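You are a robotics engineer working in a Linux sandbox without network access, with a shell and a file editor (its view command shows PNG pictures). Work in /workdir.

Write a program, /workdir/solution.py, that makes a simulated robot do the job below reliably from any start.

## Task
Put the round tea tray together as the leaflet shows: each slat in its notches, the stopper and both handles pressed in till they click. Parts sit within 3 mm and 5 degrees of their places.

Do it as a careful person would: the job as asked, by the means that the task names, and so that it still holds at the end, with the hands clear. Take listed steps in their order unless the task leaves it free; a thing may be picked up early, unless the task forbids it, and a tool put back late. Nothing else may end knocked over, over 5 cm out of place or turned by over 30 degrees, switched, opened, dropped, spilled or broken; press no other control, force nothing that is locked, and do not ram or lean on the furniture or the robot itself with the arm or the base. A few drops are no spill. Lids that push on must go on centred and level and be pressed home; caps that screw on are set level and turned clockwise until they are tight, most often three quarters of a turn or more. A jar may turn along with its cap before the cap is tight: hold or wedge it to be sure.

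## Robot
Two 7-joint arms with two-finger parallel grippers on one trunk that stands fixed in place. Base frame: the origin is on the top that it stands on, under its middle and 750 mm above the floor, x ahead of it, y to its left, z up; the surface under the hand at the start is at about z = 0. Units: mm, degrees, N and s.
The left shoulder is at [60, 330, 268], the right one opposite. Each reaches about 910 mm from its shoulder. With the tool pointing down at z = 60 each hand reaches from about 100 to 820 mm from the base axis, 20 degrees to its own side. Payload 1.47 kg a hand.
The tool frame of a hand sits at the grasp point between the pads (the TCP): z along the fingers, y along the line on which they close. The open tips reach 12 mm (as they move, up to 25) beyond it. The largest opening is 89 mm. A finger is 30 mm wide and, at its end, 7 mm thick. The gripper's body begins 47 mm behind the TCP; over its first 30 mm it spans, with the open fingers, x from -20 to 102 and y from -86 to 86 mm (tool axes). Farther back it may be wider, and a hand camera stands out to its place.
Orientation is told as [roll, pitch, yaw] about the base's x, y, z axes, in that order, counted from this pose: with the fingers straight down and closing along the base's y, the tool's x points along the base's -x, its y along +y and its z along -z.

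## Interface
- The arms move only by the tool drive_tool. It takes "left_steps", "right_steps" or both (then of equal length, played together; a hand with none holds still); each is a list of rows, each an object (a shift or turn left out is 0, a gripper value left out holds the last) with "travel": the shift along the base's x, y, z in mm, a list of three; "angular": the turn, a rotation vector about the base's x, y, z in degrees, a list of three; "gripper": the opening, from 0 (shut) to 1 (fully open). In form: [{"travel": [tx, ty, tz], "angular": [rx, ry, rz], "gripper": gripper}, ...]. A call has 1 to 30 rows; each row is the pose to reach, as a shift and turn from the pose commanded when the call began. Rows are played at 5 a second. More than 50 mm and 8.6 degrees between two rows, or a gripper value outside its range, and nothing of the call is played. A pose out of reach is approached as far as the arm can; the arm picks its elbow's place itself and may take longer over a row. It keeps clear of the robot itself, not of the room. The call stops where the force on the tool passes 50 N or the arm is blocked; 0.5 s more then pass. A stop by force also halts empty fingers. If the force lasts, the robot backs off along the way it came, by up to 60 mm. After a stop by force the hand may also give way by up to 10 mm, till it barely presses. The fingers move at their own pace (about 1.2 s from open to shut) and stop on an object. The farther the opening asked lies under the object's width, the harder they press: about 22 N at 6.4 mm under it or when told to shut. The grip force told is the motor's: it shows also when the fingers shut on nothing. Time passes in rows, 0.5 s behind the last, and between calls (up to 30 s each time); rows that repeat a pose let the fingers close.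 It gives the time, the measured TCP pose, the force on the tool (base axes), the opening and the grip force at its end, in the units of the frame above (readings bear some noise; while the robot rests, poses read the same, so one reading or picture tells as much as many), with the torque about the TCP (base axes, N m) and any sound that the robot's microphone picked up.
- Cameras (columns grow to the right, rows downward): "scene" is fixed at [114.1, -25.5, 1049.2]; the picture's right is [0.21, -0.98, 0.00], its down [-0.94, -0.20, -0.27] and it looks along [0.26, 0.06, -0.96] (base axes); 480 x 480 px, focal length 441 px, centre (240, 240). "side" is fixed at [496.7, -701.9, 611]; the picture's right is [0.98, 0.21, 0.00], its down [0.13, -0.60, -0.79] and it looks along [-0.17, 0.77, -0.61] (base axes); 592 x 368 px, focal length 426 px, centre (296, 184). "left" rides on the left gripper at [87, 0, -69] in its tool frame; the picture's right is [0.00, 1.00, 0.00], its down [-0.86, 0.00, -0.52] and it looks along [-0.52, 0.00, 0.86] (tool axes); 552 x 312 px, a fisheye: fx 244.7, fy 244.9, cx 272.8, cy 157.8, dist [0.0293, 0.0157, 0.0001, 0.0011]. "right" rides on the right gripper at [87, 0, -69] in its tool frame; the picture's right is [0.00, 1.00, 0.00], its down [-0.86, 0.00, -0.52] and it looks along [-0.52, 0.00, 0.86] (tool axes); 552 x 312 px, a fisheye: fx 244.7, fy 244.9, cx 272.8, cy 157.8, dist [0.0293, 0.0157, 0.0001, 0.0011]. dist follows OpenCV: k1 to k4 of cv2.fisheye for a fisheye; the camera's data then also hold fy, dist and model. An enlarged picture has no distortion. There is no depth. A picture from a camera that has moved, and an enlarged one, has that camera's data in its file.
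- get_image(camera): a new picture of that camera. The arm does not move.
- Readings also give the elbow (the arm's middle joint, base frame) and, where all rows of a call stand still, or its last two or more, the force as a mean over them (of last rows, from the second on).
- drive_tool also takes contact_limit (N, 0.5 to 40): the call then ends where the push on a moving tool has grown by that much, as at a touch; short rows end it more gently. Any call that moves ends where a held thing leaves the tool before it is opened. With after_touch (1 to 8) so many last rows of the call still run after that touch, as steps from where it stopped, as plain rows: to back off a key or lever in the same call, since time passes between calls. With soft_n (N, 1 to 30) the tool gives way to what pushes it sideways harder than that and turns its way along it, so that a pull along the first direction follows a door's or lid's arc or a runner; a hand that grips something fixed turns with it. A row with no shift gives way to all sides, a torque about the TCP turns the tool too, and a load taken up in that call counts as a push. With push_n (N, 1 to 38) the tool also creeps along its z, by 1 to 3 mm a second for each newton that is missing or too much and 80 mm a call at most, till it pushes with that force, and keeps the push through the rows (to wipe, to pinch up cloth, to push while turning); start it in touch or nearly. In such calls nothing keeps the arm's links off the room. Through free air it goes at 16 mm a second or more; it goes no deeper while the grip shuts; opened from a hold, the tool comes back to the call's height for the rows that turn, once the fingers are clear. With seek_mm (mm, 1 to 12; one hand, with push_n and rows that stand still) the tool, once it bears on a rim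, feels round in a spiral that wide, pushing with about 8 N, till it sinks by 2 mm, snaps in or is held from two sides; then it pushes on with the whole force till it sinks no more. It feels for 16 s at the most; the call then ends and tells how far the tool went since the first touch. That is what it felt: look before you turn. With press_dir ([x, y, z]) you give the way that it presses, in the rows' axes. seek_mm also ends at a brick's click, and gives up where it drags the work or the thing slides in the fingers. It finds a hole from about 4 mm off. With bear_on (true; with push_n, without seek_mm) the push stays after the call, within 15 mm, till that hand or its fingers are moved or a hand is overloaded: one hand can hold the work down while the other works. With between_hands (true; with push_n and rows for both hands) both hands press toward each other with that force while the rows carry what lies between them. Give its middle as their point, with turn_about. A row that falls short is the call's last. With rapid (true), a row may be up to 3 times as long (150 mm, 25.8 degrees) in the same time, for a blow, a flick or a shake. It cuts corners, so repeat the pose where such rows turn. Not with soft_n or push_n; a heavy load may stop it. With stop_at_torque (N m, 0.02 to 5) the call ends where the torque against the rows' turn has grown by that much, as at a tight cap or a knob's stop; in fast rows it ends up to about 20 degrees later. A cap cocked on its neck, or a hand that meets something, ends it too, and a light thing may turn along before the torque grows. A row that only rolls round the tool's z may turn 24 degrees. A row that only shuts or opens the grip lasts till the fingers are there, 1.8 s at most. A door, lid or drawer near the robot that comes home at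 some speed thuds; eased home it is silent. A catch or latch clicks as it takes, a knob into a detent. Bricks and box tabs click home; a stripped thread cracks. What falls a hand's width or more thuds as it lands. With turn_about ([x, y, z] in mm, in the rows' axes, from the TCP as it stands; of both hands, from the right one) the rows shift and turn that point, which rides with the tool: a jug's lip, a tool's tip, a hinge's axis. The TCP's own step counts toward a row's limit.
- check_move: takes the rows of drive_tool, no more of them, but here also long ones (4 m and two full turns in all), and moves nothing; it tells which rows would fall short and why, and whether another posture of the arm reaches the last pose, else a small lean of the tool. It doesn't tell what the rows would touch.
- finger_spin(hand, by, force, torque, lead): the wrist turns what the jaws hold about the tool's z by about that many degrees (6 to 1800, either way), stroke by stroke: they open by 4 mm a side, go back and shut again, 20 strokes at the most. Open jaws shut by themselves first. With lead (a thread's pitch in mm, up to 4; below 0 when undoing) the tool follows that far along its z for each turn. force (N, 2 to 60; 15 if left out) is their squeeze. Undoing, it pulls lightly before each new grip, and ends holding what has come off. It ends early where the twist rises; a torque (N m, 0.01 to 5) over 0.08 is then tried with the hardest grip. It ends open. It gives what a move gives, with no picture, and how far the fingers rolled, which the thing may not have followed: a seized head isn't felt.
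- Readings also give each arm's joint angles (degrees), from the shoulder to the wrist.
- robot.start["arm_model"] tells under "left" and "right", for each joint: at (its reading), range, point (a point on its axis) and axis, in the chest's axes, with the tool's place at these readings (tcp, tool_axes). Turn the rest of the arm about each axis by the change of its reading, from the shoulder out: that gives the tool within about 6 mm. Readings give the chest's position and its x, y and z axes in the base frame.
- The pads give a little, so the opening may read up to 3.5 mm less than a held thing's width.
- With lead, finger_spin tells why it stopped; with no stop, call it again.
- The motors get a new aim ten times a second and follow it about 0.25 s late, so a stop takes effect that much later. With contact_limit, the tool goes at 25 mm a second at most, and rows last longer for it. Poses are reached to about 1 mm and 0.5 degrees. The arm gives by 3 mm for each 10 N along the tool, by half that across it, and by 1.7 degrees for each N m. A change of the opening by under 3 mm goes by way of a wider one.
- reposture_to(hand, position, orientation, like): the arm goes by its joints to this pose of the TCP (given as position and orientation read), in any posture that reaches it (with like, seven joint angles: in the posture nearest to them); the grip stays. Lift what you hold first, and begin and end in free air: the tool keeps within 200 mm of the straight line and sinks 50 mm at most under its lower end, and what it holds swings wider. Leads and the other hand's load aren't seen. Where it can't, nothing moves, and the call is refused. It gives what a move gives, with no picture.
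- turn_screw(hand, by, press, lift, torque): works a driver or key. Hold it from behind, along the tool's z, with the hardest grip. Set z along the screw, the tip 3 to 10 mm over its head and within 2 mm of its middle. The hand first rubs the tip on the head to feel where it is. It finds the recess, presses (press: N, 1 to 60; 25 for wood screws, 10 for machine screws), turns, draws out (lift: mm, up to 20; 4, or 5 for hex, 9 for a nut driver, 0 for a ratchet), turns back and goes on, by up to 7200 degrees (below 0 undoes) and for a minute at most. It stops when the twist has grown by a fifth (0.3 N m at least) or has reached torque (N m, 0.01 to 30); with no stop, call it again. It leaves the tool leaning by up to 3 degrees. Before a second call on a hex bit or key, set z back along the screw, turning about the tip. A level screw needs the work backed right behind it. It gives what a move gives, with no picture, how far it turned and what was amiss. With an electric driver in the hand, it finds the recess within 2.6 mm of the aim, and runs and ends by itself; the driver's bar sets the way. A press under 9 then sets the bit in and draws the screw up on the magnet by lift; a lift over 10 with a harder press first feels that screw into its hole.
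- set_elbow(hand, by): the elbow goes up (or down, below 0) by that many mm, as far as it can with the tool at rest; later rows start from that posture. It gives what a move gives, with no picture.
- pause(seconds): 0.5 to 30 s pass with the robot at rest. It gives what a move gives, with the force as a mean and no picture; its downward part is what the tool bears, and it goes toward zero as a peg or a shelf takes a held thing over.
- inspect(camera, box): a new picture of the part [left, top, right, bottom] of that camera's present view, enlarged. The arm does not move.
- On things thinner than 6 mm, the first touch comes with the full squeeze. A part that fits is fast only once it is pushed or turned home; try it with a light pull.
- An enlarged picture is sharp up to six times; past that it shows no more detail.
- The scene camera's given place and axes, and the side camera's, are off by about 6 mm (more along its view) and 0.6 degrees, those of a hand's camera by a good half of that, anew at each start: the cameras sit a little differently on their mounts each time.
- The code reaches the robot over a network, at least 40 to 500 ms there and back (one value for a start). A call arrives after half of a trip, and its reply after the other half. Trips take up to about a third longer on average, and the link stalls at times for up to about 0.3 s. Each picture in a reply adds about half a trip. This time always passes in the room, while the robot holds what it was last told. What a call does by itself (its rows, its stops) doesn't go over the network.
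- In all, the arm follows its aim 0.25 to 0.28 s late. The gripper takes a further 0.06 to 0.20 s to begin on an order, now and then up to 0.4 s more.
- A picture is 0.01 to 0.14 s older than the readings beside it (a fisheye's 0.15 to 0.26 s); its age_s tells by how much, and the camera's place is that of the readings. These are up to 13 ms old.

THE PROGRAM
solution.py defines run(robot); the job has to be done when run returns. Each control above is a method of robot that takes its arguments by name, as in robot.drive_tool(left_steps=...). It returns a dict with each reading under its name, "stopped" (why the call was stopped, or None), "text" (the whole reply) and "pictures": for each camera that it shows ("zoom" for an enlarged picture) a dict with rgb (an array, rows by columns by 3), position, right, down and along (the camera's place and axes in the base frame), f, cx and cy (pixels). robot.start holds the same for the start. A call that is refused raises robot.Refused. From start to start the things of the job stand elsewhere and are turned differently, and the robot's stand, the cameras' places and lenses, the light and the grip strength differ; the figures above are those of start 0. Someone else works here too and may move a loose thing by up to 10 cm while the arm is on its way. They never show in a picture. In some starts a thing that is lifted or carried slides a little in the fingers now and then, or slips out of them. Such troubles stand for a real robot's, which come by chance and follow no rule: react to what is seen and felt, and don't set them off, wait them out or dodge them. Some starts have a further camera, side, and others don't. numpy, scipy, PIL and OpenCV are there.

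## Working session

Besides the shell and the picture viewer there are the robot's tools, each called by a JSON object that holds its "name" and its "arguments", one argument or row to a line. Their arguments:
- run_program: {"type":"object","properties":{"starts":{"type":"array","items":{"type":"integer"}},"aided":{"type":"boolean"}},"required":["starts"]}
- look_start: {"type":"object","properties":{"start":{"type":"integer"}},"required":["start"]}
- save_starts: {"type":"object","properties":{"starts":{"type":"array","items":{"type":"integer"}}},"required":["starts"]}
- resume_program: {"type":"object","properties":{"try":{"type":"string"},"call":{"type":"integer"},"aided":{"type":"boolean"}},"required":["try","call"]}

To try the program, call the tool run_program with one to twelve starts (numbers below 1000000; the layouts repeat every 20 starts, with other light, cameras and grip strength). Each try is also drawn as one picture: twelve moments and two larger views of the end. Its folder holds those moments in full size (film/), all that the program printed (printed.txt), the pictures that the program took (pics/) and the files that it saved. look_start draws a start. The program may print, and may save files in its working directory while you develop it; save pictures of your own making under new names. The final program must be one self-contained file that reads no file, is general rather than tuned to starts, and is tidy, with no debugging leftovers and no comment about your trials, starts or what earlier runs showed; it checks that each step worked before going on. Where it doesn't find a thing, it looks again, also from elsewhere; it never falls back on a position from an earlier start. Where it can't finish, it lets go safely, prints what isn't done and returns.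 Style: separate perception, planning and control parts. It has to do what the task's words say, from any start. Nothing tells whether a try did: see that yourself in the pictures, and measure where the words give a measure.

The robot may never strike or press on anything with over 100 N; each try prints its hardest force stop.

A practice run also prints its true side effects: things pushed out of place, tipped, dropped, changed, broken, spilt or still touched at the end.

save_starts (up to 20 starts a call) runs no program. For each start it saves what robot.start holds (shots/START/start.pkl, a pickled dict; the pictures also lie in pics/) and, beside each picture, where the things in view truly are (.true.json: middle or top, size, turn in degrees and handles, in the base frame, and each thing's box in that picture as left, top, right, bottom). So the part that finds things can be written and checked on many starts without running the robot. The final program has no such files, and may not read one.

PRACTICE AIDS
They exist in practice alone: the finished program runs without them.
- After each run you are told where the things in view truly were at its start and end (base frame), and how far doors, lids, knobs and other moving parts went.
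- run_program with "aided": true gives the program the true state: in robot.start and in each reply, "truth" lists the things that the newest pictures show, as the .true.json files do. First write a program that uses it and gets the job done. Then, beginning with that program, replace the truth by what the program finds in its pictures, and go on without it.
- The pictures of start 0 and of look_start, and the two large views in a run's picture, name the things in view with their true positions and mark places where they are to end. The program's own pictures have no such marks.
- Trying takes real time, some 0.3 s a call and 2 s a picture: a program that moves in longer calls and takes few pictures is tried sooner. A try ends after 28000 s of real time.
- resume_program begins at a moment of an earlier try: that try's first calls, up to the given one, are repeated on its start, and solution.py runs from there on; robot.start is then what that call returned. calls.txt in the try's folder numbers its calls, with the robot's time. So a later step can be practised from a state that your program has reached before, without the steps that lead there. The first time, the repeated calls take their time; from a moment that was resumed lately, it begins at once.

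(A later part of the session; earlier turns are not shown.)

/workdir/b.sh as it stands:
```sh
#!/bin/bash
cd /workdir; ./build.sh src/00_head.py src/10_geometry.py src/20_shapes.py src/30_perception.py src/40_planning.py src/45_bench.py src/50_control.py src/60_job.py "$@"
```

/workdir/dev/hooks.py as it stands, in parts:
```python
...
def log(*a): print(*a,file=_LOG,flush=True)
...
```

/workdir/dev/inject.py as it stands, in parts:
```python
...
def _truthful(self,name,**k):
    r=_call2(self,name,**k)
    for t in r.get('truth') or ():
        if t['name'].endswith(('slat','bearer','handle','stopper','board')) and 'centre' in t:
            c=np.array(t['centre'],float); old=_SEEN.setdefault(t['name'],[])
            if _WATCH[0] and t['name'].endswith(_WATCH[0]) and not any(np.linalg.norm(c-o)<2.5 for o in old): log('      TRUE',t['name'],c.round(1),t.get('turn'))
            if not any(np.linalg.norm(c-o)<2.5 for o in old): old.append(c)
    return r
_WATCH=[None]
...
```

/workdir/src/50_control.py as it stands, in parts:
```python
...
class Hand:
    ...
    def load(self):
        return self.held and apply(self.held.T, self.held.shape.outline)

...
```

```bash
cd /workdir; cat src/50_control.py; sed -n 1,215p src/60_job.py
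```

```text
# ======================================================================
# Control: the two hands
# ======================================================================

class Link:
    """The robot, with its newest readings and what it has heard."""

    def __init__(self, robot):
        self.robot, self.readings = robot, robot.start
        self.latched = None     # true after the click of a snap fit, false after one has popped open

    def call(self, name, **arguments):
        try:
            reply = getattr(self.robot, name)(**arguments)
        except self.robot.Refused as refusal:
            raise Blocked(f"{name} was refused: {refusal}") from None
        if "left_position" in reply:
            self.readings = reply
        for sound in re.findall("snap|click|pop", str(reply.get("heard"))):
            self.latched = sound != "pop"
        return reply


@dataclass
class Held:
    shape: Shape
    T: np.ndarray       # the part in the tool's frame
    width: float
    setbacks: int = 0

    def roll_over(self):
        """Notes that a slat is held across its height rather than its width, or the other way round."""
        self.T, self.width = self.T @ spin(90 * X), round(self.shape.size[1:].sum() - self.width)


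class Hand:
    """One arm with its gripper and its camera.

    Each move ends a little off its aim, anew each time. So moves are reckoned from the aim,
    which the rows of drive_tool count from, and not from the measured pose."""

    GIVE = np.array([0.15, 0.15, 0.3])      # mm for each N, along the tool's axes

    def __init__(self, link, side):
        self.link, self.side = link, side
        self.arm = Arm(side, link.robot.start)
        self.lens = link.robot.start["pictures"][side]
        self.camera_error, self.held = np.zeros(6), None
        self.aim = self.T

    def _read(self, name):
        return np.array(self.link.readings[f"{self.side}_{name}"], float)

    @property
    def T(self):
        turn = Rotation.from_euler("xyz", self._read("orientation"), degrees=True)
        return pose(self._read("position"), turn.as_matrix() @ TOOL_DOWN)

    @property
    def q(self):
        return self._read("joint angles")

    @property
    def force(self):
        return self._read("wrist_force")

    @property
    def opening(self):
        return float(self._read("opening"))

    @property
    def load(self):
        return self.held and apply(self.held.T, self.held.shape.outline)

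    @property
    def part(self):
        return Fit(self.T @ self.held.T, self.held.shape)

    @property
    def boxes(self):
        return gripper_boxes(self.opening).at(self.T)

    def _arrive(self, aim):
        """Notes the aim after a move and tells that it was reached, unless the readings speak against it."""
        unloaded = self.T @ pose(-self.GIVE * (self.force @ self.T[:3, :3]))
        distance, angle = gap(aim, unloaded)
        self.aim = aim if distance < 3 and angle < 2 else unloaded
        return distance < 4 and angle < 3

    def _drive(self, rows, **options):
        return self.link.call("drive_tool", **{f"{self.side}_steps": rows}, **options)

    def _rows(self, T, pace, rest):
        shift, turn = T[:3, 3] - self.aim[:3, 3], rotvec(T[:3, :3] @ self.aim[:3, :3].T)
        count = min(int(max(np.linalg.norm(shift) / pace, np.linalg.norm(turn) / 7)) + 1, 30 - rest)
        shares = np.minimum(np.arange(1, count + rest + 1) / count, 1)
        return [{"travel": (share * shift).tolist(), "angular": (share * turn).tolist()} for share in shares]

    def can_reach(self, T):
        """Whether the robot, which keeps clear of its own body, would take the tool straight to T."""
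        reply = self.link.call("check_move", **{f"{self.side}_steps": self._rows(T, 15, 0)})
        return f"{self.side} hand would fall short" not in reply

    def line(self, T, pace=30.0, rest=1, **options):
        """Moves the tool straight to T, at most pace mm in a row; tells whether it was stopped short."""
        shift, stopped = T[:3, 3] - self.aim[:3, 3], self._drive(self._rows(T, pace, rest), **options)["stopped"]
        share = (self.T[:3, 3] - self.aim[:3, 3]) @ shift / max(shift @ shift, 1e-6) if stopped else 1
        arrived = self._arrive(blend(self.aim, T, np.clip(share, 0, 1)))
        return bool(stopped) or not arrived

    def feel(self, T, pace, limit, rest=1):
        """Moves straight to T but stops where the force has grown by limit; tells whether it did."""
        return self.line(T, pace, rest, contact_limit=limit)

    def seek(self):
        """Presses down and feels round in a spiral for a hole."""
        self._drive([{}] * 3, push_n=9, seek_mm=4, press_dir=[0, 0, -1])
        self._arrive(self.T)

    def wipe(self, way):
        """Moves a level way while pressing down lightly."""
        self._drive([{"travel": (share * way).tolist()} for share in np.linspace(0, 1, 12)],
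                    push_n=4, press_dir=[0, 0, -1])
        self._arrive(self.T)

    def burdened(self):
        """Whether more than a part hangs on the tool."""
        if self.force[2] < -0.9:
            self.link.call("pause", seconds=1.5)
        return self.force[2] < -1.3

    def touched(self):
        """Points on what a finger has come down on; the torque under a light push tells which finger it is."""
        T, tip = self.T, tip_reach(self.opening)
        self.line(backed(self.aim, -2.2), 1, rest=5)
        force, torque = self.force @ T[:3, :3], 1000 * self._read("wrist_torque") @ T[:3, :3]
        inner, outer = np.copysign(self.opening / 2 + np.array([2, 12]), -torque[0] - tip * force[1])
        return Boxes([-HALF_FINGER, HALF_FINGER, inner, outer, tip, tip], T).surface(0.7)

    def open_to(self, opening):
        self._drive([{"gripper": float(np.clip(opening / FULL_OPENING, 0, 1))}] * 2)

    def hop(self, q):
        """Goes by the joints to posture q; tells whether it got there."""
        T = self.arm.tool(q)[0]
        reply = self.link.call("reposture_to", hand=self.side, position=T[:3, 3].tolist(),
                               orientation=roll_pitch_yaw(T[:3, :3] @ TOOL_DOWN), like=q.tolist())
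        self._arrive(T)
        return not reply["stopped"] and np.abs(self.q - q).max() < 25

    def travel(self, space, q):
        """Goes to posture q along a clear route."""
        route = space.route(self.q, q)
        if route is None:
            raise Blocked(f"no clear way for the {self.side} hand")
        try:
            for stop in route:
                arrived = self.hop(stop)
                self.check_hold()
                if not arrived:
                    raise Blocked(f"the {self.side} hand was held up")
        except Blocked:
            self.arm.barred = np.vstack([self.arm.barred, q])
            raise

    def check_hold(self):
        """Makes sure that the fingers still stand as they did on the held part."""
        if self.held and not -3.5 < self.opening - self.held.width < 2.5:
            self.open_to(0)
            if self.opening < 3:
                self.held, shape = None, self.held.shape
                raise Dropped(shape)
            self.held.width = self.opening
            raise Misheld("it has turned in the fingers")

    def close_on(self, shape, grip, T):
        """Shuts the fingers on a part that lies as a grip at tool pose T expects it."""
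        self.open_to(0)
        if abs(self.opening - grip.width) > 2.4:
            raise Setback("the fingers did not close on it as they should")
        self.held = Held(shape, shifted(inv(grip.T), apply(inv(self.T), T[:3, 3]) * (1, 0, 1)), grip.width)
        if shape.kind == "slat" and (self.opening < 13.5 if grip.width == 14 else self.opening > 14):
            self.held.roll_over()

    def let_go(self, spare):
        """Opens the fingers by spare mm and draws them back off the part."""
        self.open_to(self.opening + spare)
        self.held = None
        self.feel(backed(self.aim, 25), 6, 6)

    def pixels(self, points):
        """Where points show in the hand camera's fisheye picture."""
        seen = apply(inv(nudged(self.T @ CAMERA_MOUNT, self.camera_error)), points)
        off = np.maximum(np.hypot(seen[:, 0], seen[:, 1]), 1e-9)
        angle = np.arctan2(off, seen[:, 2])
        bent = angle * (1 + sum(k * angle ** (2 * n + 2) for n, k in enumerate(self.lens["dist"])))
        return (self.lens["cx"], self.lens["cy"]) + seen[:, :2] * (bent / off)[:, None] * self.lens["f"]

    def look(self, points=None, shields=()):
        """An enlarged picture that takes in the points, or else the middle of the view."""
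        rows, columns = self.lens["rgb"].shape[:2]
        low, high = np.array([(columns - rows) / 2, 0]), np.array([(columns + rows) / 2, rows])
        if points is not None:
            pixels = self.pixels(points)
            low = np.clip(pixels.min(0), (low[0] - 50, 0), (high[0], rows - 50))
            high = np.clip(pixels.max(0), low + 50, (high[0] + 50, rows))
        picture = self.link.call("inspect", camera=self.side, box=[int(v) for v in (*low, *high)])["pictures"]["zoom"]
        told = pose(picture["position"], frame_from(x=picture["right"], z=picture["along"]))
        return View(picture, blend(told, self.T @ CAMERA_MOUNT, 0.5), self, [self.boxes, *shields])
# ======================================================================
# The job
# ======================================================================

ATTEMPTS = 16
# Survey stations on one side: the camera's x and y, and the x on the table at which it looks.
STATIONS = ((430, 130, 400), (470, 330, 500), (400, 330, 290))
STATION_SHIFTS = ((0, 0), (-50, -40), (30, 30))
# Waiting places of a tool, from its shoulder: ahead, outward and up.
WAITING = ((250, 0, 70), (270, 90, 130), (150, 220, 90), (300, 30, 260), (60, 280, 120))
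SEATED = 2.8                    # mm above its place from which on a part has entered its seat
PRESS_FORCES = (8, 8, 12, 18, 26)
SEAT_SIZE, SEAT_ANGLE = (6.0, 4.2, 3.6), 4.2    # how far off a long part may seem in its seat: mm along its axes, degrees


def surroundings(fit, margin=18):
    """Points round a part, for framing it in a picture."""
    return fit.box(margin).corners()[0]


class Team:
    """Both hands at the bench: getting about, and looking."""

    def __init__(self, robot):
        self.link = Link(robot)
        self.hands = [Hand(self.link, "right"), Hand(self.link, "left")]
        self.bench = Bench([hand.arm for hand in self.hands], [hand.q for hand in self.hands])

    def partner(self, hand):
        return self.hands[hand is self.hands[0]]

    def nearest(self, point):
        """Both hands, the one whose shoulder is nearer first."""
        return sorted(self.hands, key=lambda hand: np.linalg.norm(hand.arm.shoulder - point))

    def space(self, hand, alone=False):
        other = self.partner(hand)
        return Space(hand.arm, self.bench.airspace(), hand.opening, hand.load,
                     None if alone else other.arm.obstacle(other.q, other.load))

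    def step_aside(self, hand, coming=None):
        """Sends a hand to a waiting place that is clear of the other arm, also in a posture that this is to take."""
        space, other = self.space(hand), self.partner(hand)
        future = other.arm.obstacle(other.q if coming is None else coming, other.load)
        for room, (ahead, outward, up) in itertools.product((40, 15), WAITING):
            T = pose(hand.arm.shoulder + (ahead, np.sign(hand.arm.shoulder[1]) * outward, up), tool_rotation(180))
            there = gap(T, hand.T)[0] < 10
            q = hand.q if there else space.posture(T, 5)
            if q is not None and hand.arm.room(q, future) > room:
                return None if there else hand.travel(space, q)
        raise Blocked(f"the {hand.side} hand finds no place to wait")

    def go(self, hand, q, alone=True):
        """Takes a hand to a posture, if alone then once the other is out of its way; tells whether it got there."""
        try:
            if alone:
                self.step_aside(self.partner(hand), q)
            hand.travel(self.space(hand), q)
        except Blocked:
            return False
        return True

    def views(self, hand, points, distance, count, taken=(), options=CLOSE_VIEWS, apart=25, alone=True, hidden=None):
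        """The pictures taken so far of some points, and more from other directions till there are count;
        hidden may rule out places of the camera. Beside the other hand, the arm makes no wide swings."""
        space, views, target = self.space(hand, alone), list(taken), points.mean(0)
        shields = [] if alone else [self.partner(hand).boxes]
        for yaw, pitch, farther in options:
            if len(views) >= count:
                break
            T = viewpoint(target, distance * farther, heading(target - hand.arm.shoulder) + 180 + yaw, pitch)
            eye = (T @ CAMERA_MOUNT)[:3, 3]
            if any(angle_between(eye - target, view.T[:3, 3] - target) < apart for view in views) \
                    or self.bench.fixed.clearance(np.linspace(target, eye, 20)[5:]).min() < 0 \
                    or any(shield.hides(points, eye).mean() > 0.3 for shield in shields) or (hidden and hidden(eye)):
                continue
            q = space.posture(T, 10, near=hand.q)
            if q is not None and (alone or np.abs(q - hand.q).max() < 100) and self.go(hand, q, alone):
                views.append(hand.look(points, shields))
        return views

    def survey(self, shift, stereo=False):
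        """Pictures of the whole table; with stereo, three at each station from which heights can be told."""
        stations = []
        for hand, (x, y, ahead) in itertools.product(self.hands, STATIONS):
            outward = np.sign(hand.arm.shoulder[1]) * Y
            R = tool_rotation(180, 31.2 + np.degrees(np.arctan2(ahead - x, 450)))
            T = pose(np.array([x + shift[0], 0, 450]) + (y + shift[1]) * outward - R @ CAMERA_MOUNT[:3, 3], R)
            steps = [shifted(T, -40 * X), shifted(T, -40 * outward)] if stereo else []
            q = self.space(hand, alone=True).posture(T, 5, then=steps)
            if q is not None and self.go(hand, q):
                stations.append([hand.look()])
                for step in steps:
                    hand.line(step, 45)
                    stations[-1].append(hand.look())
        return stations

    def prepare(self):
        """Finds the tub and what stands around it, calibrates both cameras on the tub, and spots the parts."""
        for hand in self.hands:
            q = hand.arm.raised(hand.q, 335)
            if q is not None:
                hand.hop(q)
        for shift in STATION_SHIFTS:
            stations = self.survey(shift, stereo=True)
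            self.bench.tub = spot_tub([views[0] for views in stations]) if len(stations) > 3 else None
            if self.bench.tub is not None:
                break
        else:
            raise Setback("the tub was not found")
        self.bench.take_in(np.vstack([tall_points(views) for views in stations]), margin=14)
        for hand in self.hands:
            self.calibrate(hand)
        self.bench.take_in(np.vstack([tall_points(views) for views in stations]), margin=4)
        overview = [views[0] for views in stations]
        self.bench.clutter, self.bench.greys = clutter_map(overview), grey_things(overview)
        self.bench.loose = spot_parts(overview, [place.shape for place in leaflet()], self.bench.may_hold_parts)
        self.bench.bound()

    def tub_outline(self):
        return apply(self.bench.tub, ring(125, 25, 16))

    def calibrate(self, hand):
        for distance in (270, 310, 250):
            views = self.views(hand, self.tub_outline(), distance, 5, options=ROUND_VIEWS, apart=15)
            fit = measure_tub(self.bench.tub, views, rough=True, calibrate=True)
            if len(views) >= 3 and fit.support > 0.55:
                hand.camera_error, self.bench.tub = fit.mount, fit.T
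                return
            self.spot_tub_again()
        raise Setback(f"the {hand.side} camera could not be calibrated")

    def spot_tub_again(self):
        for shift in STATION_SHIFTS:
            T = spot_tub([views[0] for views in self.survey(shift)])
            if T is not None:
                self.bench.tub = min((T @ S for S in HALF_TURN), key=lambda T: gap(T, self.bench.tub)[1])
                return
        raise Setback("the tub was not found")

    def find_tub(self, hand, count=2, taken=()):
        """Measures the tub anew, seeking it over the whole table if it has gone; returns the pictures."""
        for _ in range(3):
            views = self.views(hand, self.tub_outline(), 250, count, taken, apart=35)
            fit = max((measure_tub(self.bench.tub, views, self.bench.covers(), rough) for rough in (False, True)),
                      key=lambda fit: fit.support)
            if fit.support > 0.5:
                self.bench.tub = fit.T
                return views
            self.spot_tub_again()
            taken = ()
        raise Setback("the tub could not be measured")

    def spot_parts_again(self, missing, shift):
        """Looks on top of the tray for the first of the missing parts, and surveys the table anew for all
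        that were not yet measured from close by."""
        bench, shape = self.bench, missing[0]
        close = self.find_tub(self.hands[0], 3) if bench.fitted else []
        overview = [views[0] for views in self.survey(shift)]
        if overview:
            bench.loose, bench.greys = [fit for fit in bench.loose if fit.measured], grey_things(overview)
            wanted = list((Counter(missing) - Counter(fit.shape for fit in bench.loose)).elements())
            bench.loose += spot_parts(overview, wanted, bench.may_hold_parts, bench.solids())
        for view in close:
            view.shields += [fit.box() for fit in bench.fitted_parts() if fit.shape.coloured_like(shape)]
        if close:
            bench.loose += spot_parts(close, [shape], bench.on_tray, bench.solids(), level=TUB_HEIGHT + 7)

    def close_views(self, fit):
        """Two pictures of a loose part, if possible from where the tub hides little of it."""
        def hidden(eye):
            return any(screen.hides(apply(fit.T, fit.shape.outline), eye).mean() > 0.25 for screen in screens)

        views = []
        for screens, hand in itertools.product((self.bench.screens(fit), []), self.nearest(fit.T[:3, 3])):
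            views = self.views(hand, surroundings(fit, 22), 166 + 0.4 * fit.shape.size[0], 2, views, hidden=hidden)
        return views

    def find_part(self, shape, missing):
        """A closely measured part of a shape, with its pictures; missing lists all shapes not yet fitted."""
        bench, shifts = self.bench, list(STATION_SHIFTS)
        for _ in range(12):
            known = [fit for fit in bench.loose if fit.shape is shape]
            if not known and len(shifts) < len(STATION_SHIFTS):
                known = [fit for fit in bench.loose if not fit.measured and fit.shape.resembles(shape)]
            if not known and not shifts:
                break
            if not known:
                self.spot_parts_again(missing, shifts.pop(0))
                continue
            rough = min(known, key=lambda fit: bench.rank(fit) + abs(fit.shape.size[0] - shape.size[0]) / 50)
            views = self.close_views(rough)
            fit = measure_part(rough, views, bench.covers(rough) + bench.screens(rough), missing, bench.solids())
            bench.loose = [other for other in bench.loose if other is not rough] + [fit] * (fit is not None)
            if fit and fit.shape is shape:
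                return fit, views
        for fit in bench.loose:
            fit.measured = False
        raise Lost("it was not found")


class Fitter(Team):
    """Picks up the parts, passes them between the hands, and fits them."""

    def __init__(self, robot):
        super().__init__(robot)
        self.places = leaflet()

    def missing(self):
        return [place for place in self.places if place not in self.bench.fitted]

    def holder(self):
        return next((hand for hand in self.hands if hand.held), None)

    def pick(self, fit, views, place):
```

```bash
cd /workdir; sed -n 216,600p src/60_job.py
```

```text
        """Picks up a measured part, and returns the hand that holds it."""
        planner, hands = Planner(self.bench, without=fit), {hand.arm: hand for hand in self.nearest(fit.T[:3, 3])}
        for _ in range(0 if self.bench.hemmed_in(fit) else 5):
            arm, reach = planner.picking(list(hands), fit, place)
            if reach is None:
                break
            hands[arm].open_to(reach.opening)
            if self.go(hands[arm], reach.q) and hands[arm].can_reach(reach.T):
                self.grasp(hands[arm], reach, fit, views, planner)
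                return hands[arm]
            self.bench.mishaps.append(reach.T)
        self.make_room(fit, planner)
        raise Setback("it lay too close to something to be gripped")

    def touch(self, fit, planner, way=0 * Z, behind=False):
        """Sets the shut finger tips of a hand on a part or behind it; returns the hand, or None if neither gets there."""
        for hand in self.nearest(fit.T[:3, 3]):
            for reach in itertools.islice(planner.touches(hand.arm, fit, way, behind), 3):
                hand.open_to(0)
                if not self.go(hand, reach.q) or not hand.can_reach(reach.T):
                    continue
                hand.feel(shifted(reach.T, 15 * Z), 8, 3) or hand.feel(shifted(reach.T, (0 if behind else -5) * Z), 1.2, 3)
                if hand.T[2, 3] - reach.T[2, 3] < 5:
                    return hand
                self.bench.mishaps.append(reach.T)
                hand.line(shifted(hand.aim, 50 * Z), 15)
        return None

    def slide(self, fit, planner, way, behind=False):
        """Slides a part a level way with the shut finger tips; tells whether a hand got there."""
        hand = self.touch(fit, planner, way, behind)
        if hand is None:
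            return False
        if behind:
            hand.feel(shifted(hand.aim, way + 3 * unit(way)), 2.5, 4)
            hand.line(shifted(hand.aim, -3 * unit(way)))
        else:
            hand.wipe(way)
        hand.line(shifted(hand.aim, 50 * Z), 15)
        return True

    def make_room(self, fit, planner):
        """Moves a part a little toward open ground. If it cannot, the next try heeds fewer obstacles."""
        for way, behind in planner.nudges(fit):
            if self.slide(fit, planner, way, behind):
                self.bench.nudged.append((way, behind))
                self.bench.bumps.clear()
                fit.T = shifted(fit.T, way if behind else way / 2)
                return
        self.bench.doubt_obstacles(fit)

    def grasp(self, hand, reach, fit, views, planner):
        """From above a part: makes sure that it is still there, grips it and lifts it."""
        self.bench.mishaps.append(reach.T)
        view, covers = hand.look(surroundings(fit)), self.bench.covers(fit) + self.bench.screens(fit)
        check = fit_part(fit.shape, fit.T, [view], (7, 4, 2.5, 2, 2), freedom=(20, 20, 0.5, 0.5, 0.5, 15), covers=covers)
        if check.support < 0.3 or np.linalg.norm(check.T[:2, 3] - fit.T[:2, 3]) > 3.5:
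            raise Setback("it has moved")
        part = fit_part(fit.shape, fit.T, views + [view], (3, 2, 1.5, 1.5), rise=4, covers=covers).on_table()
        T = shifted(reach.T, part[:3, 3] - fit.T[:3, 3])
        if hand.feel(backed(T, 14), 10, 5) or hand.feel(T, 1.5, 3):
            if (T[:3, 3] - hand.T[:3, 3]) @ T[:3, 2] > (2.0 if fit.shape is HANDLE else 3.5):
                self.bench.bumps.append(hand.touched())
                raise Setback("the fingers met something on the way down")
        hand.close_on(fit.shape, reach.grip, T)
        self.bench.loose.remove(fit)
        self.lift(hand, planner.lifting(hand.aim, fit))
        self.bench.mishaps.pop()
        self.bench.bumps, self.bench.nudged = [], []

    def lift(self, hand, poses):
        """Lifts a part through some poses. One that catches, or stays wedged in something, is let go where it lay."""
        start, (*first, clear, high) = hand.aim, poses
        stuck = any(hand.feel(T, 3, 8) for T in first)
        if not stuck:
            hand.feel(clear, 3, 8, rest=4)
            hand.check_hold()
            stuck = (hand.burdened() and not self.work_free(hand, (first or [start])[-1])) or hand.feel(high, 8, 8)
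        hand.check_hold()
        if stuck:
            hand.feel(start, 3, 4)
            self.bench.loose.append(hand.part)
            hand.let_go(SPARE_OPENING)
            raise Setback("it is caught on something")

    def work_free(self, hand, start):
        """Levers a wedged part up about each end in turn and waggles it; tells whether it came free."""
        part, size = start @ hand.held.T, hand.held.shape.size
        for end in (1, -1, 1, -1):
            hand.feel(start, 2, 4)
            foot = apply(part, end * size[0] / 2 * X)
            foot[2] = apply(part, hand.held.shape.corners)[:, 2].min()
            tipped = swung(start, foot, 9 * end * np.cross(Z, part[:3, 0]))
            for yaw in (0, 3.5, -3.5, 0):
                hand.line(swung(tipped, apply(part, end * size[0] / 3 * X), yaw * Z), 1.5)
            hand.feel(shifted(tipped, 8 * Z), 3, 8, rest=4)
            hand.check_hold()
            if not hand.burdened():
                return True
            hand.feel(tipped, 3, 4)
        return False

    def examine(self, hand, views):
        """Measures how a part sits in a hand. The other hand's camera looks too if the part seems to have slid,
        and at a handle, whose pins one camera cannot place well enough."""
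        hand.check_hold()
        held, tool, firm = hand.held, hand.T, None
        expected = tool @ held.T
        fit = measure_held(held.shape, expected, tool, held.width, views)
        if len(views) == 1:
            firm = check_held(held.shape, expected, tool, views[0])
            if firm.support < max(0.45, fit.support - 0.1) or gap(firm.T, expected)[0] > 1.8:
                firm = None
            if firm is None or held.shape is HANDLE:
                views = self.views(self.partner(hand), surroundings(hand.part, 14), 210, 3, views, apart=35, alone=False)
                fit = measure_held(held.shape, expected, tool, held.width, views)
        if fit.support > 0.4 and len(views) > 1:
            held.T = inv(tool) @ fit.T
        elif firm:
            held.T = inv(tool) @ blend(expected, firm.T, 0.6)
        else:
            raise Misheld("it was not made out in the fingers")

    def pass_over(self, giver, place):
        """Passes a part to the other hand, and returns that."""
        taker, held = self.partner(giver), giver.held
        passings = Planner(self.bench).passings(giver.arm, taker.arm, place, held.T, held.width)
        for giving, taking in itertools.islice(passings, 4):
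            taker.open_to(taking.opening)
            if self.go(giver, giving.q) and self.go(taker, taking.q, alone=False):
                break
        else:
            raise Misheld("it cannot be fitted from this grip")
        around, grip = surroundings(giver.part), taking.grip
        views = [giver.look(around, [taker.boxes]), taker.look(around, [giver.boxes])]
        if held.shape.kind == "slat":
            upright, rolled = (measure_held(held.shape, giver.part.T @ spin(roll * X), giver.T, held.width, views)
                               for roll in (0, 90))
            if rolled.support > upright.support + 0.1:
                held.roll_over()
        self.examine(giver, views)
        T = min((giver.part.T @ S @ grip.T for S in held.shape.symmetries), key=lambda T: gap(T, taking.T)[1])
        if gap(T, taking.T)[1] > 20 or not hands_clear(inv(giver.T) @ T, held.width, grip.width, 1.0):
            raise Setback("it sits otherwise in the fingers than planned")
        self.bench.mishaps.append(giving.T)
        if taker.line(backed(T, 50), 15) or taker.feel(backed(T, 14), 10, 4) or taker.feel(T, 2, 3):
            raise Setback("the taking hand met something")
        giver.check_hold()
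        taker.close_on(held.shape, grip, T)
        giver.let_go(SPARE_OPENING)
        giver.line(backed(giver.aim, 50), 20)
        taker.check_hold()
        self.bench.mishaps.pop()
        return taker

    def line_up(self, hand, place):
        """Brings a part over its place and measures both there; returns the hand and its tool pose for fitting."""
        for _ in range(6):
            reach = Planner(self.bench).fitting(hand.arm, place, hand.held.T, hand.held.width)
            if reach is None:
                hand = self.pass_over(hand, place)
                continue
            if not self.go(hand, reach.q):
                self.bench.mishaps.append(reach.T)
                continue
            view = hand.look()
            self.examine(hand, [view])
            tub = measure_tub(self.bench.tub, [view], self.bench.covers() + [hand.part.box()], turn=0.3)
            if tub.support < 0.4 or gap(tub.T, self.bench.tub)[0] > 2.5:
                self.find_tub(hand)
                continue
            self.bench.tub = blend(self.bench.tub, tub.T, 0.6)
            aims = Planner(self.bench).aims(place, hand.held.T, hand.held.width)
            T = min(aims, key=lambda T: gap(T, reach.T)[1], default=None)
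            if T is not None and gap(T, reach.T)[1] < 25:
                return hand, T
        raise Misheld("it could not be lined up with its place")

    def lower(self, hand, place, T):
        """Lowers a held part toward tool pose T, with a light push where it rubs; tells whether it is in its seat."""
        def seated():
            hand.check_hold()
            return hand.T[2, 3] - T[2, 3] < SEATED or (place.clicks and self.link.latched)

        for _ in range(3):
            hand.feel(shifted(T, -4 * Z), 1.0, 6)
            if seated():
                return True
            height = hand.T[2, 3]
            hand.line(shifted(hand.aim, -2.5 * Z), 1.0, rest=3)
            if hand.force[2] > 2.5 or height - hand.T[2, 3] < 1:
                break
        if place.clicks and not seated():
            hand.seek()
        return seated()

    def seat(self, hand, place, T):
        """Brings a held part into its seat. Where it catches, it is tried again to the side to which the edge pushes."""
        hand.line(shifted(T, (hand.T[2, 3] - T[2, 3]) * Z), 15)
        if hand.feel(shifted(T, (place.depth + 4) * Z), 6, 4):
            hand.check_hold()
            raise Setback("it met something above its place")
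        aside = np.zeros(3)
        for guess in (X, -X) if place.clicks else (X, -X, Y, -Y, 0 * X):
            if self.lower(hand, place, shifted(T, aside)):
                return
            push = hand.force * (1, 1, 0)
            aside = aside + 1.2 * unit(push) if np.linalg.norm(push) > 1.3 else 1.8 * self.bench.tub[:3, :3] @ guess
            hand.line(shifted(hand.aim, (T[2, 3] + place.depth + 5 - hand.T[2, 3]) * Z), 4)
            hand.line(shifted(T, aside + (place.depth + 2.5) * Z))
        raise Setback("it did not go in")

    def press(self, hand):
        """Presses straight down, harder each time, till a snap fit has clicked. If that pops open, it is eased first."""
        for force in PRESS_FORCES:
            if self.link.latched:
                return
            if self.link.latched is not None:
                hand.line(shifted(hand.aim, 3 * Z), 1.5)
                self.link.latched, force = None, PRESS_FORCES[0]
            hand.feel(shifted(hand.aim, -(5 + 0.6 * force) * Z), 1.0, force)

    def insert(self, hand, place, T):
        """Seats a part, presses it home if it is to click, lets go, and books it as fitted."""
        if place.clicks:
            self.link.latched = None
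        self.seat(hand, place, T)
        if place.clicks:
            self.press(hand)
        elif hand.force[2] > 2.5:
            hand.line(shifted(hand.aim, (hand.T[2, 3] - hand.aim[2, 3]) * Z))
        hand.let_go(LEAST_SPARE if place.shape.kind == "slat" else SPARE_OPENING)
        hand.line(shifted(hand.aim, 35 * Z), 20)
        own = Fit(self.bench.goal(place), place.shape)
        if place.clicks and not self.link.latched:
            self.press_home(own)
            if not self.link.latched:
                self.bench.loose.append(own)
                raise Setback("it did not click")
        self.bench.fitted[place] = inv(self.bench.tub) @ own.T

    def press_home(self, fit):
        """Presses with shut finger tips on a part that stands in its seat."""
        hand = self.touch(fit, Planner(self.bench))
        if hand:
            self.press(hand)
            hand.line(shifted(hand.aim, 50 * Z), 15)

    def judge(self, place, views):
        """A long part's pose near its place, and whether it sits in its seat there."""
        goal = self.bench.tub @ place.T
        fit = measure_fitted(place.shape, goal, views, self.bench.covers(place))
        offset = np.linalg.norm(apply(inv(goal), fit.T[:3, 3]) / SEAT_SIZE)
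        return fit, fit.support > 0.4 and offset < 1 and place.shape.error(fit.T, goal)[1] < SEAT_ANGLE

    def confirm(self, hand, place):
        """Looks at a part that was let go in its place, and books it as it is found: fitted, or loose again."""
        views = self.find_tub(hand, 2, [hand.look()])
        if not place.clicks and not self.verify(place, views, hand):
            raise Setback("it does not sit in its place")

    def verify(self, place, views, hand):
        """Books a part as the pictures, and more of them if in doubt, show it; tells whether it sits in its place."""
        fit, sits = self.judge(place, views)
        if not sits:
            fit, sits = self.judge(place, self.find_tub(hand, len(views) + 2, views))
        if sits:
            self.bench.fitted[place] = inv(self.bench.tub) @ fit.T
        else:
            self.bench.unbook(place, fit)
        return sits

    def put_down(self, hand):
        """Lays the held part on the table, if possible so that it can then be taken in a grip that serves."""
        held, planner = hand.held, Planner(self.bench)
        place = next(place for place in self.missing() if place.shape is held.shape)
        options = list(planner.restings(hand.arm, held.shape, held.T, held.width))
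        handy = (reach for reach in options[:10]
                 if planner.picking(self.bench.arms, Fit(reach.T @ held.T, held.shape), place, any_grip=False)[0])
        for reach in itertools.islice(itertools.chain(handy, options), 6):
            if self.go(hand, reach.q):
                hand.feel(shifted(reach.T, 25 * Z), 5, 3) or hand.feel(shifted(reach.T, -8 * Z), 1.5, 3)
                self.bench.loose.append(hand.part)
                hand.let_go(SPARE_OPENING)
                hand.line(shifted(hand.aim, 50 * Z), 20)
                return

    def withdraw(self):
        """Draws both hands back into free air."""
        for hand in sorted(self.hands, key=lambda hand: hand.held is not None):
            space = self.space(hand)
            if space.clearances(hand.q).min() < 0:
                if not hand.held:
                    hand.open_to(hand.opening + LEAST_SPARE)
                    hand.feel(backed(hand.aim, 60), 8, 8)
                hand.feel(shifted(hand.aim, max(5 - space.hand_room(hand.aim), 1) * Z), 8, 8)

    def recover(self, setback):
        """Gets ready for a new attempt; a part that is held badly, or will not go in, is laid down."""
        try:
            if isinstance(setback, Dropped):
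                self.bench.loose = [fit for fit in self.bench.loose if fit.shape is not setback.shape]
            self.withdraw()
            hand = self.holder()
            if hand:
                hand.check_hold()
                hand.held.setbacks += 1
                if isinstance(setback, Misheld) or hand.held.setbacks > 2:
                    self.put_down(hand)
        except (Dropped, Misheld) as further:
            self.recover(further)
        except Setback:
            self.withdraw()

    def fill(self, place):
        """Fits one part; tells whether that worked."""
        attempts, shapes = ATTEMPTS, [other.shape for other in self.missing()]
        while attempts > 0 and place not in self.bench.fitted:
            try:
                hand = self.holder() or self.pick(*self.find_part(place.shape, shapes), place)
                hand, T = self.line_up(hand, place)
                self.insert(hand, place, T)
                self.confirm(hand, place)
            except Setback as setback:
                print(f"{place.shape.name}: {setback}")
                attempts -= setback.weight
                self.recover(setback)
        return place in self.bench.fitted

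    def review(self):
        """Looks over the tray. Slats that are out of their seats, and handles after a pop, are booked as loose."""
        hand = self.hands[0]
        views = self.find_tub(hand, 3)
        for place in list(self.bench.fitted):
            if place.shape.kind == "slat":
                self.verify(place, views, hand)
            elif place.shape is HANDLE and not self.link.latched:
                self.bench.unbook(place, Fit(self.bench.goal(place), HANDLE))

    def true_up(self, limit):
        """Slides the slat that lies farthest off its place back there, if that is over limit mm; tells whether it did."""
        slat, way = self.bench.stray_slat()
        slat.T = shifted(slat.T, 2 * Z)
        return np.linalg.norm(way) > limit and self.slide(slat, Planner(self.bench), way)

    def assemble(self, places, limit):
        """Fills places in their order till a review finds the parts seated and the slats true; tells whether it did."""
        for rounds_left in range(4, -1, -1):
            if not all(self.fill(place) for place in self.missing() if place in places):
                return False
            self.review()
            if not set(self.missing()) & set(places) and not (rounds_left and self.true_up(limit)):
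                return True
        return False

    def finish(self):
        """Lays down what is still held, and takes both hands away from the table."""
        self.recover(Misheld())
        for hand in self.hands:
            with suppress(Setback):
                self.step_aside(hand)


def run(robot):
    fitter = Fitter(robot)
    try:
        fitter.prepare()
        if fitter.assemble([place for place in fitter.places if place.shape is not HANDLE], limit=2.0):
            fitter.assemble(fitter.places, limit=2.6)
    except (Setback, ValueError, cv2.error) as error:
        print(f"Stopped: {error}")
    finally:
        fitter.finish()
    missing = [place.shape.name for place in fitter.missing()]
    if missing:
        print(f"Not fitted: {', '.join(missing)}")
    elif np.linalg.norm(fitter.bench.stray_slat()[1]) > 3:
        print("All parts are fitted, but a slat seems to lie over 3 mm off its place.")
    else:
        print("The tray is put together.")
```

```bash
cd /workdir; python - <<'E'
s=open('dev/inject.py').read()
a=s.index("    for t in r.get('truth')"); b=s.index("    return r\n_WATCH")
s=s[:a]+'''    try:
        tr=r.get('truth') or ()
        if isinstance(tr,dict): tr=tr.get('things',())
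        for t in tr:
            if t['name'].endswith(('slat','bearer','handle','stopper','board')) and 'centre' in t:
                c=np.array(t['centre'],float); old=_SEEN.setdefault(t['name'],[]); new=not any(np.linalg.norm(c-o)<2.5 for o in old)
                if new and ((_WATCH[0] and t['name'].endswith(_WATCH[0])) or t['name'].endswith('board')): log('      TRUE',t['name'],c.round(1),t.get('yaw'),t.get('tilt'))
                if new: old.append(c)
    except Exception as e: log('truth?',repr(e),str(r.get('truth'))[:300])
'''+s[b:]
open('dev/inject.py','w').write(s)
E
./b.sh dev/hooks.py dev/inject.py; python -c "import solution"; python - <<'E'
import json,glob
d=json.load(open('/workdir/shots/900/pics/000_scene.true.json'))
print([t['name'] for t in d['things']])
E
cat lg.sh f.sh
```

```text
2531 solution.py
['longest dark slat', 'long pale slat', 'long pale slat', 'short dark slat', 'short dark slat', 'short pale slat', 'short pale slat', 'notched bearer', 'notched bearer', 'brass handle', 'brass handle', 'red drain stopper', 'kettle lid', 'kettle lid button', 'electric kettle', 'stoneware cup']
#!/bin/bash
# usage: lg.sh run from-line to-line
sed -n "${2:-1},${3:-\$}p" /workdir/runs/$1/log.txt | grep -v "^ *Q \|repos.*g [0-9.]* *$\|inspe" | sed -E 's/array\(\[\], dtype=float64\), //; s/array//g; s/\{.contact_limit.: ([0-9]+)\}/lim\1/; s/ +/ /g; s/(0\.[0-9]{2})[0-9]+/\1/; s/, \x27\x27\)/)/; s/ drive / /; s/ t=[0-9]+//; s/\[ /[/g; s/ \]/]/g; s/ ,/,/g; s/ \[real.*//; s/ g [0-9.]+//; s/measure_/m_/; s/ [0-9.]+s$//; s/\(\[/[/; s/\]\)\)/])/' | cut -c1-190
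#!/bin/bash
# usage: f.sh run pattern nth count  : condensed log from the nth match of pattern
n=$(grep -n "$2" /workdir/runs/$1/log.txt | sed -n "${3:-1}p" | cut -d: -f1)
/workdir/lg.sh $1 $n 99999 | grep -v "^== \(find\|recov\|exam\|pick\|confirm\|line_up\)\|SETBACK \(pick\|line_up\)\|fit in grasp \[[0-9]*\]" | sed -E 's/ from \[.*//' | head -${4:-40}
```

{"name": "run_program", "arguments": {
  "starts": [937,952,953,932,903,907,901,911,900,906,915,913],
  "aided": true
}}

```text
start 937: the program ran to its end; ended at 1273 s after 771 calls; force stops 0; side effects: none; picture: runs/032_start937/film.png
truly, at the start (base frame, mm): longest dark slat middle [317.0, 180.0, 20.0], turned 0.0 degrees; long pale slat middle [265.0, 65.0, 7.0], turned -6.0 degrees; long pale slat middle [317.0, 238.0, 20.0], turned 0.0 degrees; short dark slat middle [543.0, 243.0, 7.0], turned -103.0 degrees; short dark slat middle [317.0, 209.0, 20.0], turned 0.0 degrees; short pale slat middle [379.0, 300.0, 12.0], turned 120.0 degrees; short pale slat middle [302.0, 300.0, 17.0], turned -71.0 degrees; notched bearer middle [302.0, -220.0, 20.0], turned 0.0 degrees; notched bearer middle [332.0, -194.0, 12.0], turned 177.0 degrees; brass handle middle [236.0, -291.0, 30.0], turned 88.0 degrees; brass handle middle [420.0, -337.0, 10.0], turned 124.0 degrees; red drain stopper middle [219.0, -408.0, 11.0], turned 79.0 degrees; kettle lid middle [506.0, -222.0, 207.0], turned to 80.0 degrees (shut 0.0, open 80.0); kettle lid button middle [502.0, -245.0, 148.0], slid to -0.0 (shut 0.0, open 3.0); stoneware cup middle [468.0, -63.0, 35.0], turned 111.0 degrees; electric kettle middle [511.0, -190.0, 74.0], turned -99.0 degrees
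truly, at the end (base frame, mm): longest dark slat middle [302.0, -50.0, 35.0], turned -94.0 degrees; long pale slat middle [279.0, -50.0, 35.0], turned -94.0 degrees; long pale slat middle [325.0, -50.0, 35.0], turned -93.0 degrees; short dark slat middle [256.0, -49.0, 35.0], turned 86.0 degrees; short dark slat middle [348.0, -51.0, 35.0], turned -93.0 degrees; short pale slat middle [371.0, -57.0, 35.0], turned 86.0 degrees; short pale slat middle [176.0, -110.0, 7.0], turned 135.0 degrees; notched bearer middle [304.0, -24.0, 22.0], turned 0.0 degrees; notched bearer middle [300.0, -76.0, 22.0], turned 180.0 degrees; brass handle middle [236.0, -291.0, 30.0], turned 88.0 degrees; brass handle middle [420.0, -337.0, 10.0], turned 124.0 degrees; red drain stopper middle [302.0, -50.0, 15.0], turned 12.0 degrees; kettle lid middle [506.0, -222.0, 207.0], turned to 80.0 degrees (shut 0.0, open 80.0); kettle lid button middle [502.0, -245.0, 148.0], slid to -0.0 (shut 0.0, open 3.0); mobile phone middle [280.0, 332.0, 5.0], turned -89.0 degrees; bearer board middle [302.0, -282.0, 9.0], turned -90.0 degrees
truly, parts that move: kettle lid turns from 0 (shut) to 80 (open) degrees: 80 at the start, 80 to 80 on the way, 80 at the end; kettle lid button slides from 0 (shut) to 3 (open) mm: -0 at the start, -0 to -0 on the way, -0 at the end; earbud case lid turns from 0 (shut) to 100 (open) degrees: -0 at the start, -0 to -0 on the way, -0 at the end; kettle switch turns from 0 (shut) to 14 (open) degrees: 0 at the start, 0 to 0 on the way, 0 at the end
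stopper: it was not found
inject 2 over
bearer: it slipped out of the fingers
inject 5 over
long pale slat: it slipped out of the fingers
inject 8 over
short pale slat: it slipped out of the fingers
short pale slat: it lay too close to something to be gripped
short pale slat: it met something above its place
short pale slat: it met something above its place
short pale slat: it met something above its place
short pale slat: it met something above its place
short pale slat: it met something above its place
short pale slat: it met something above its place
short pale slat: it met something above its place
short pale slat: it cannot be fitted from this grip
short pale slat: it met something above its place
short pale slat: it met something above its place
short pale slat: it met something above its place
short pale slat: it met something above its place
short pale slat: it met something above its place
short pale slat: it met something above its place
Not fitted: short pale slat, short pale slat, handle, handle
leant: 0 calls 771 real 2043 cpu 98

start 952: the program ran to its end; ended at 1455 s after 918 calls; force stops 0; side effects: none; picture: runs/032_start952/film.png
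truly, at the start (base frame, mm): longest dark slat middle [267.0, 280.0, 20.0], turned 0.0 degrees; long pale slat middle [266.0, 214.0, 20.0], turned 167.0 degrees; long pale slat middle [267.0, 338.0, 20.0], turned 0.0 degrees; short dark slat middle [321.0, 399.0, 17.0], turned -148.0 degrees; short dark slat middle [267.0, 309.0, 20.0], turned 0.0 degrees; short pale slat middle [510.0, 231.0, 7.0], turned 164.0 degrees; short pale slat middle [444.0, 372.0, 7.0], turned 178.0 degrees; notched bearer middle [247.0, -109.0, 20.0], turned 1.0 degrees; notched bearer middle [210.0, -175.0, 18.0], turned 0.0 degrees; brass handle middle [352.0, -198.0, 10.0], turned 10.0 degrees; brass handle middle [154.0, -309.0, 22.0], turned 47.0 degrees; red drain stopper middle [157.0, -239.0, 19.0], turned 8.0 degrees; kettle lid button middle [452.0, -145.0, 148.0], slid to -0.0 (shut 0.0, open 3.0); kettle lid middle [456.0, -122.0, 207.0], turned to 80.0 degrees (shut 0.0, open 80.0); leather tray middle [584.0, -511.0, 11.0], turned -89.0 degrees; kettle switch middle [451.0, -151.0, 16.0], turned to 0.0 degrees (shut 0.0, open 14.0)
truly, at the end (base frame, mm): longest dark slat middle [251.0, 49.0, 35.0], turned -90.0 degrees; long pale slat middle [273.0, 50.0, 35.0], turned -89.0 degrees; long pale slat middle [228.0, 50.0, 35.0], turned 90.0 degrees; short dark slat middle [296.0, 50.0, 35.0], turned 90.0 degrees; short dark slat middle [204.0, 50.0, 35.0], turned -89.0 degrees; short pale slat middle [319.0, 50.0, 35.0], turned -90.0 degrees; short pale slat middle [182.0, 50.0, 35.0], turned 91.0 degrees; notched bearer middle [250.0, 76.0, 22.0], turned 0.0 degrees; notched bearer middle [251.0, 24.0, 22.0], turned -180.0 degrees; brass handle middle [252.0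, 156.0, 55.0], turned 90.0 degrees; brass handle middle [252.0, -56.0, 55.0], turned -90.0 degrees; red drain stopper middle [252.0, 50.0, 15.0], turned -117.0 degrees; kettle lid middle [456.0, -122.0, 207.0], turned to 80.0 degrees (shut 0.0, open 80.0); kettle lid button middle [452.0, -145.0, 148.0], slid to -0.0 (shut 0.0, open 3.0); slat board middle [312.0, 279.0, 7.0], turned -90.0 degrees; cleaning cloth middle [345.0, -411.0, 5.0]
truly, parts that move: kettle lid button slides from 0 (shut) to 3 (open) mm: -0 at the start, -0 to -0 on the way, -0 at the end; kettle lid turns from 0 (shut) to 80 (open) degrees: 80 at the start, 80 to 80 on the way, 80 at the end; kettle switch turns from 0 (shut) to 14 (open) degrees: 0 at the start, 0 to 0 on the way, 0 at the end; earbud case lid turns from 0 (shut) to 100 (open) degrees: -0 at the start, -0 to -0 on the way, -0 at the end
inject 4 over
long pale slat: it slipped out of the fingers
long pale slat: the fingers met something on the way down
long pale slat: it has moved
inject 5 lift
long pale slat: it slipped out of the fingers
long pale slat: it has moved
long pale slat: the fingers did not close on it as they should
long pale slat: it slipped out of the fingers
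inject 6 over
short dark slat: it slipped out of the fingers
inject 8 lift
short pale slat: it slipped out of the fingers
handle: the fingers met something on the way down
inject 11 transit
handle: it slipped out of the fingers
The tray is put together.
leant: 0 calls 916 real 2213 cpu 107

start 953: the program ran to its end; ended at 1395 s after 973 calls; force stops 0; side effects: none; picture: runs/032_start953/film.png
truly, at the start (base frame, mm): longest dark slat middle [162.0, 182.0, 15.0], turned 179.0 degrees; long pale slat middle [267.0, 122.0, 20.0], turned 0.0 degrees; long pale slat middle [327.0, 299.0, 7.0], turned -176.0 degrees; short dark slat middle [248.0, 368.0, 17.0], turned 22.0 degrees; short dark slat middle [267.0, 209.0, 20.0], turned 0.0 degrees; short pale slat middle [485.0, 183.0, 7.0], turned 103.0 degrees; short pale slat middle [364.0, 178.0, 15.0], turned -95.0 degrees; notched bearer middle [213.0, -186.0, 9.0], turned -14.0 degrees; notched bearer middle [160.0, -412.0, 17.0], turned 86.0 degrees; brass handle middle [422.0, -336.0, 22.0], turned 9.0 degrees; brass handle middle [328.0, -359.0, 27.0], turned 37.0 degrees; red drain stopper middle [285.0, -285.0, 19.0], turned 121.0 degrees; kettle lid middle [456.0, -222.0, 207.0], turned to 80.0 degrees (shut 0.0, open 80.0); kettle lid button middle [452.0, -245.0, 148.0], slid to -0.0 (shut 0.0, open 3.0); stoneware cup middle [418.0, -63.0, 35.0], turned 111.0 degrees; stoneware cup middle [419.0, 25.0, 35.0], turned 44.0 degrees
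truly, at the end (base frame, mm): longest dark slat middle [253.0, -51.0, 35.0], turned 91.0 degrees; long pale slat middle [230.0, -51.0, 35.0], turned -90.0 degrees; long pale slat middle [276.0, -51.0, 35.0], turned 91.0 degrees; short dark slat middle [207.0, -51.0, 35.0], turned -89.0 degrees; short dark slat middle [299.0, -50.0, 35.0], turned -89.0 degrees; short pale slat middle [322.0, -49.0, 35.0], turned 91.0 degrees; short pale slat middle [184.0, -51.0, 35.0], turned -89.0 degrees; notched bearer middle [253.0, -24.0, 22.0], turned 0.0 degrees; notched bearer middle [253.0, -76.0, 22.0], turned 0.0 degrees; brass handle middle [251.0, 56.0, 55.0], turned 91.0 degrees; brass handle middle [252.0, -156.0, 55.0], turned 90.0 degrees; red drain stopper middle [251.0, -50.0, 15.0], turned -136.0 degrees; kettle lid middle [456.0, -222.0, 207.0], turned to 80.0 degrees (shut 0.0, open 80.0); kettle lid button middle [452.0, -245.0, 148.0], slid to -0.0 (shut 0.0, open 3.0); earbud case lid middle [382.0, 396.0, 20.0], turned to -0.0 degrees (shut 0.0, open 100.0); bearer board middle [251.0, -286.0, 9.0], turned -90.0 degrees
truly, parts that move: kettle lid turns from 0 (shut) to 80 (open) degrees: 80 at the start, 80 to 80 on the way, 80 at the end; kettle lid button slides from 0 (shut) to 3 (open) mm: -0 at the start, -0 to -0 on the way, -0 at the end; earbud case lid turns from 0 (shut) to 100 (open) degrees: -0 at the start, -0 to -0 on the way, -0 at the end; kettle switch turns from 0 (shut) to 14 (open) degrees: 0 at the start, 0 to 0 on the way, 0 at the end
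inject 0 transit
stopper: it slipped out of the fingers
stopper: it has moved
inject 4 lift
long pale slat: it slipped out of the fingers
inject 5 transit
long pale slat: it slipped out of the fingers
long pale slat: it was not found
long pale slat: it was not found
inject 9 lift
short pale slat: it slipped out of the fingers
inject 11 transit
handle: it slipped out of the fingers
The tray is put together.
leant: 0 calls 973 real 2260 cpu 126

start 932: the program ran to its end; ended at 1529 s after 910 calls; force stops 0; side effects: none; picture: runs/032_start932/film.png
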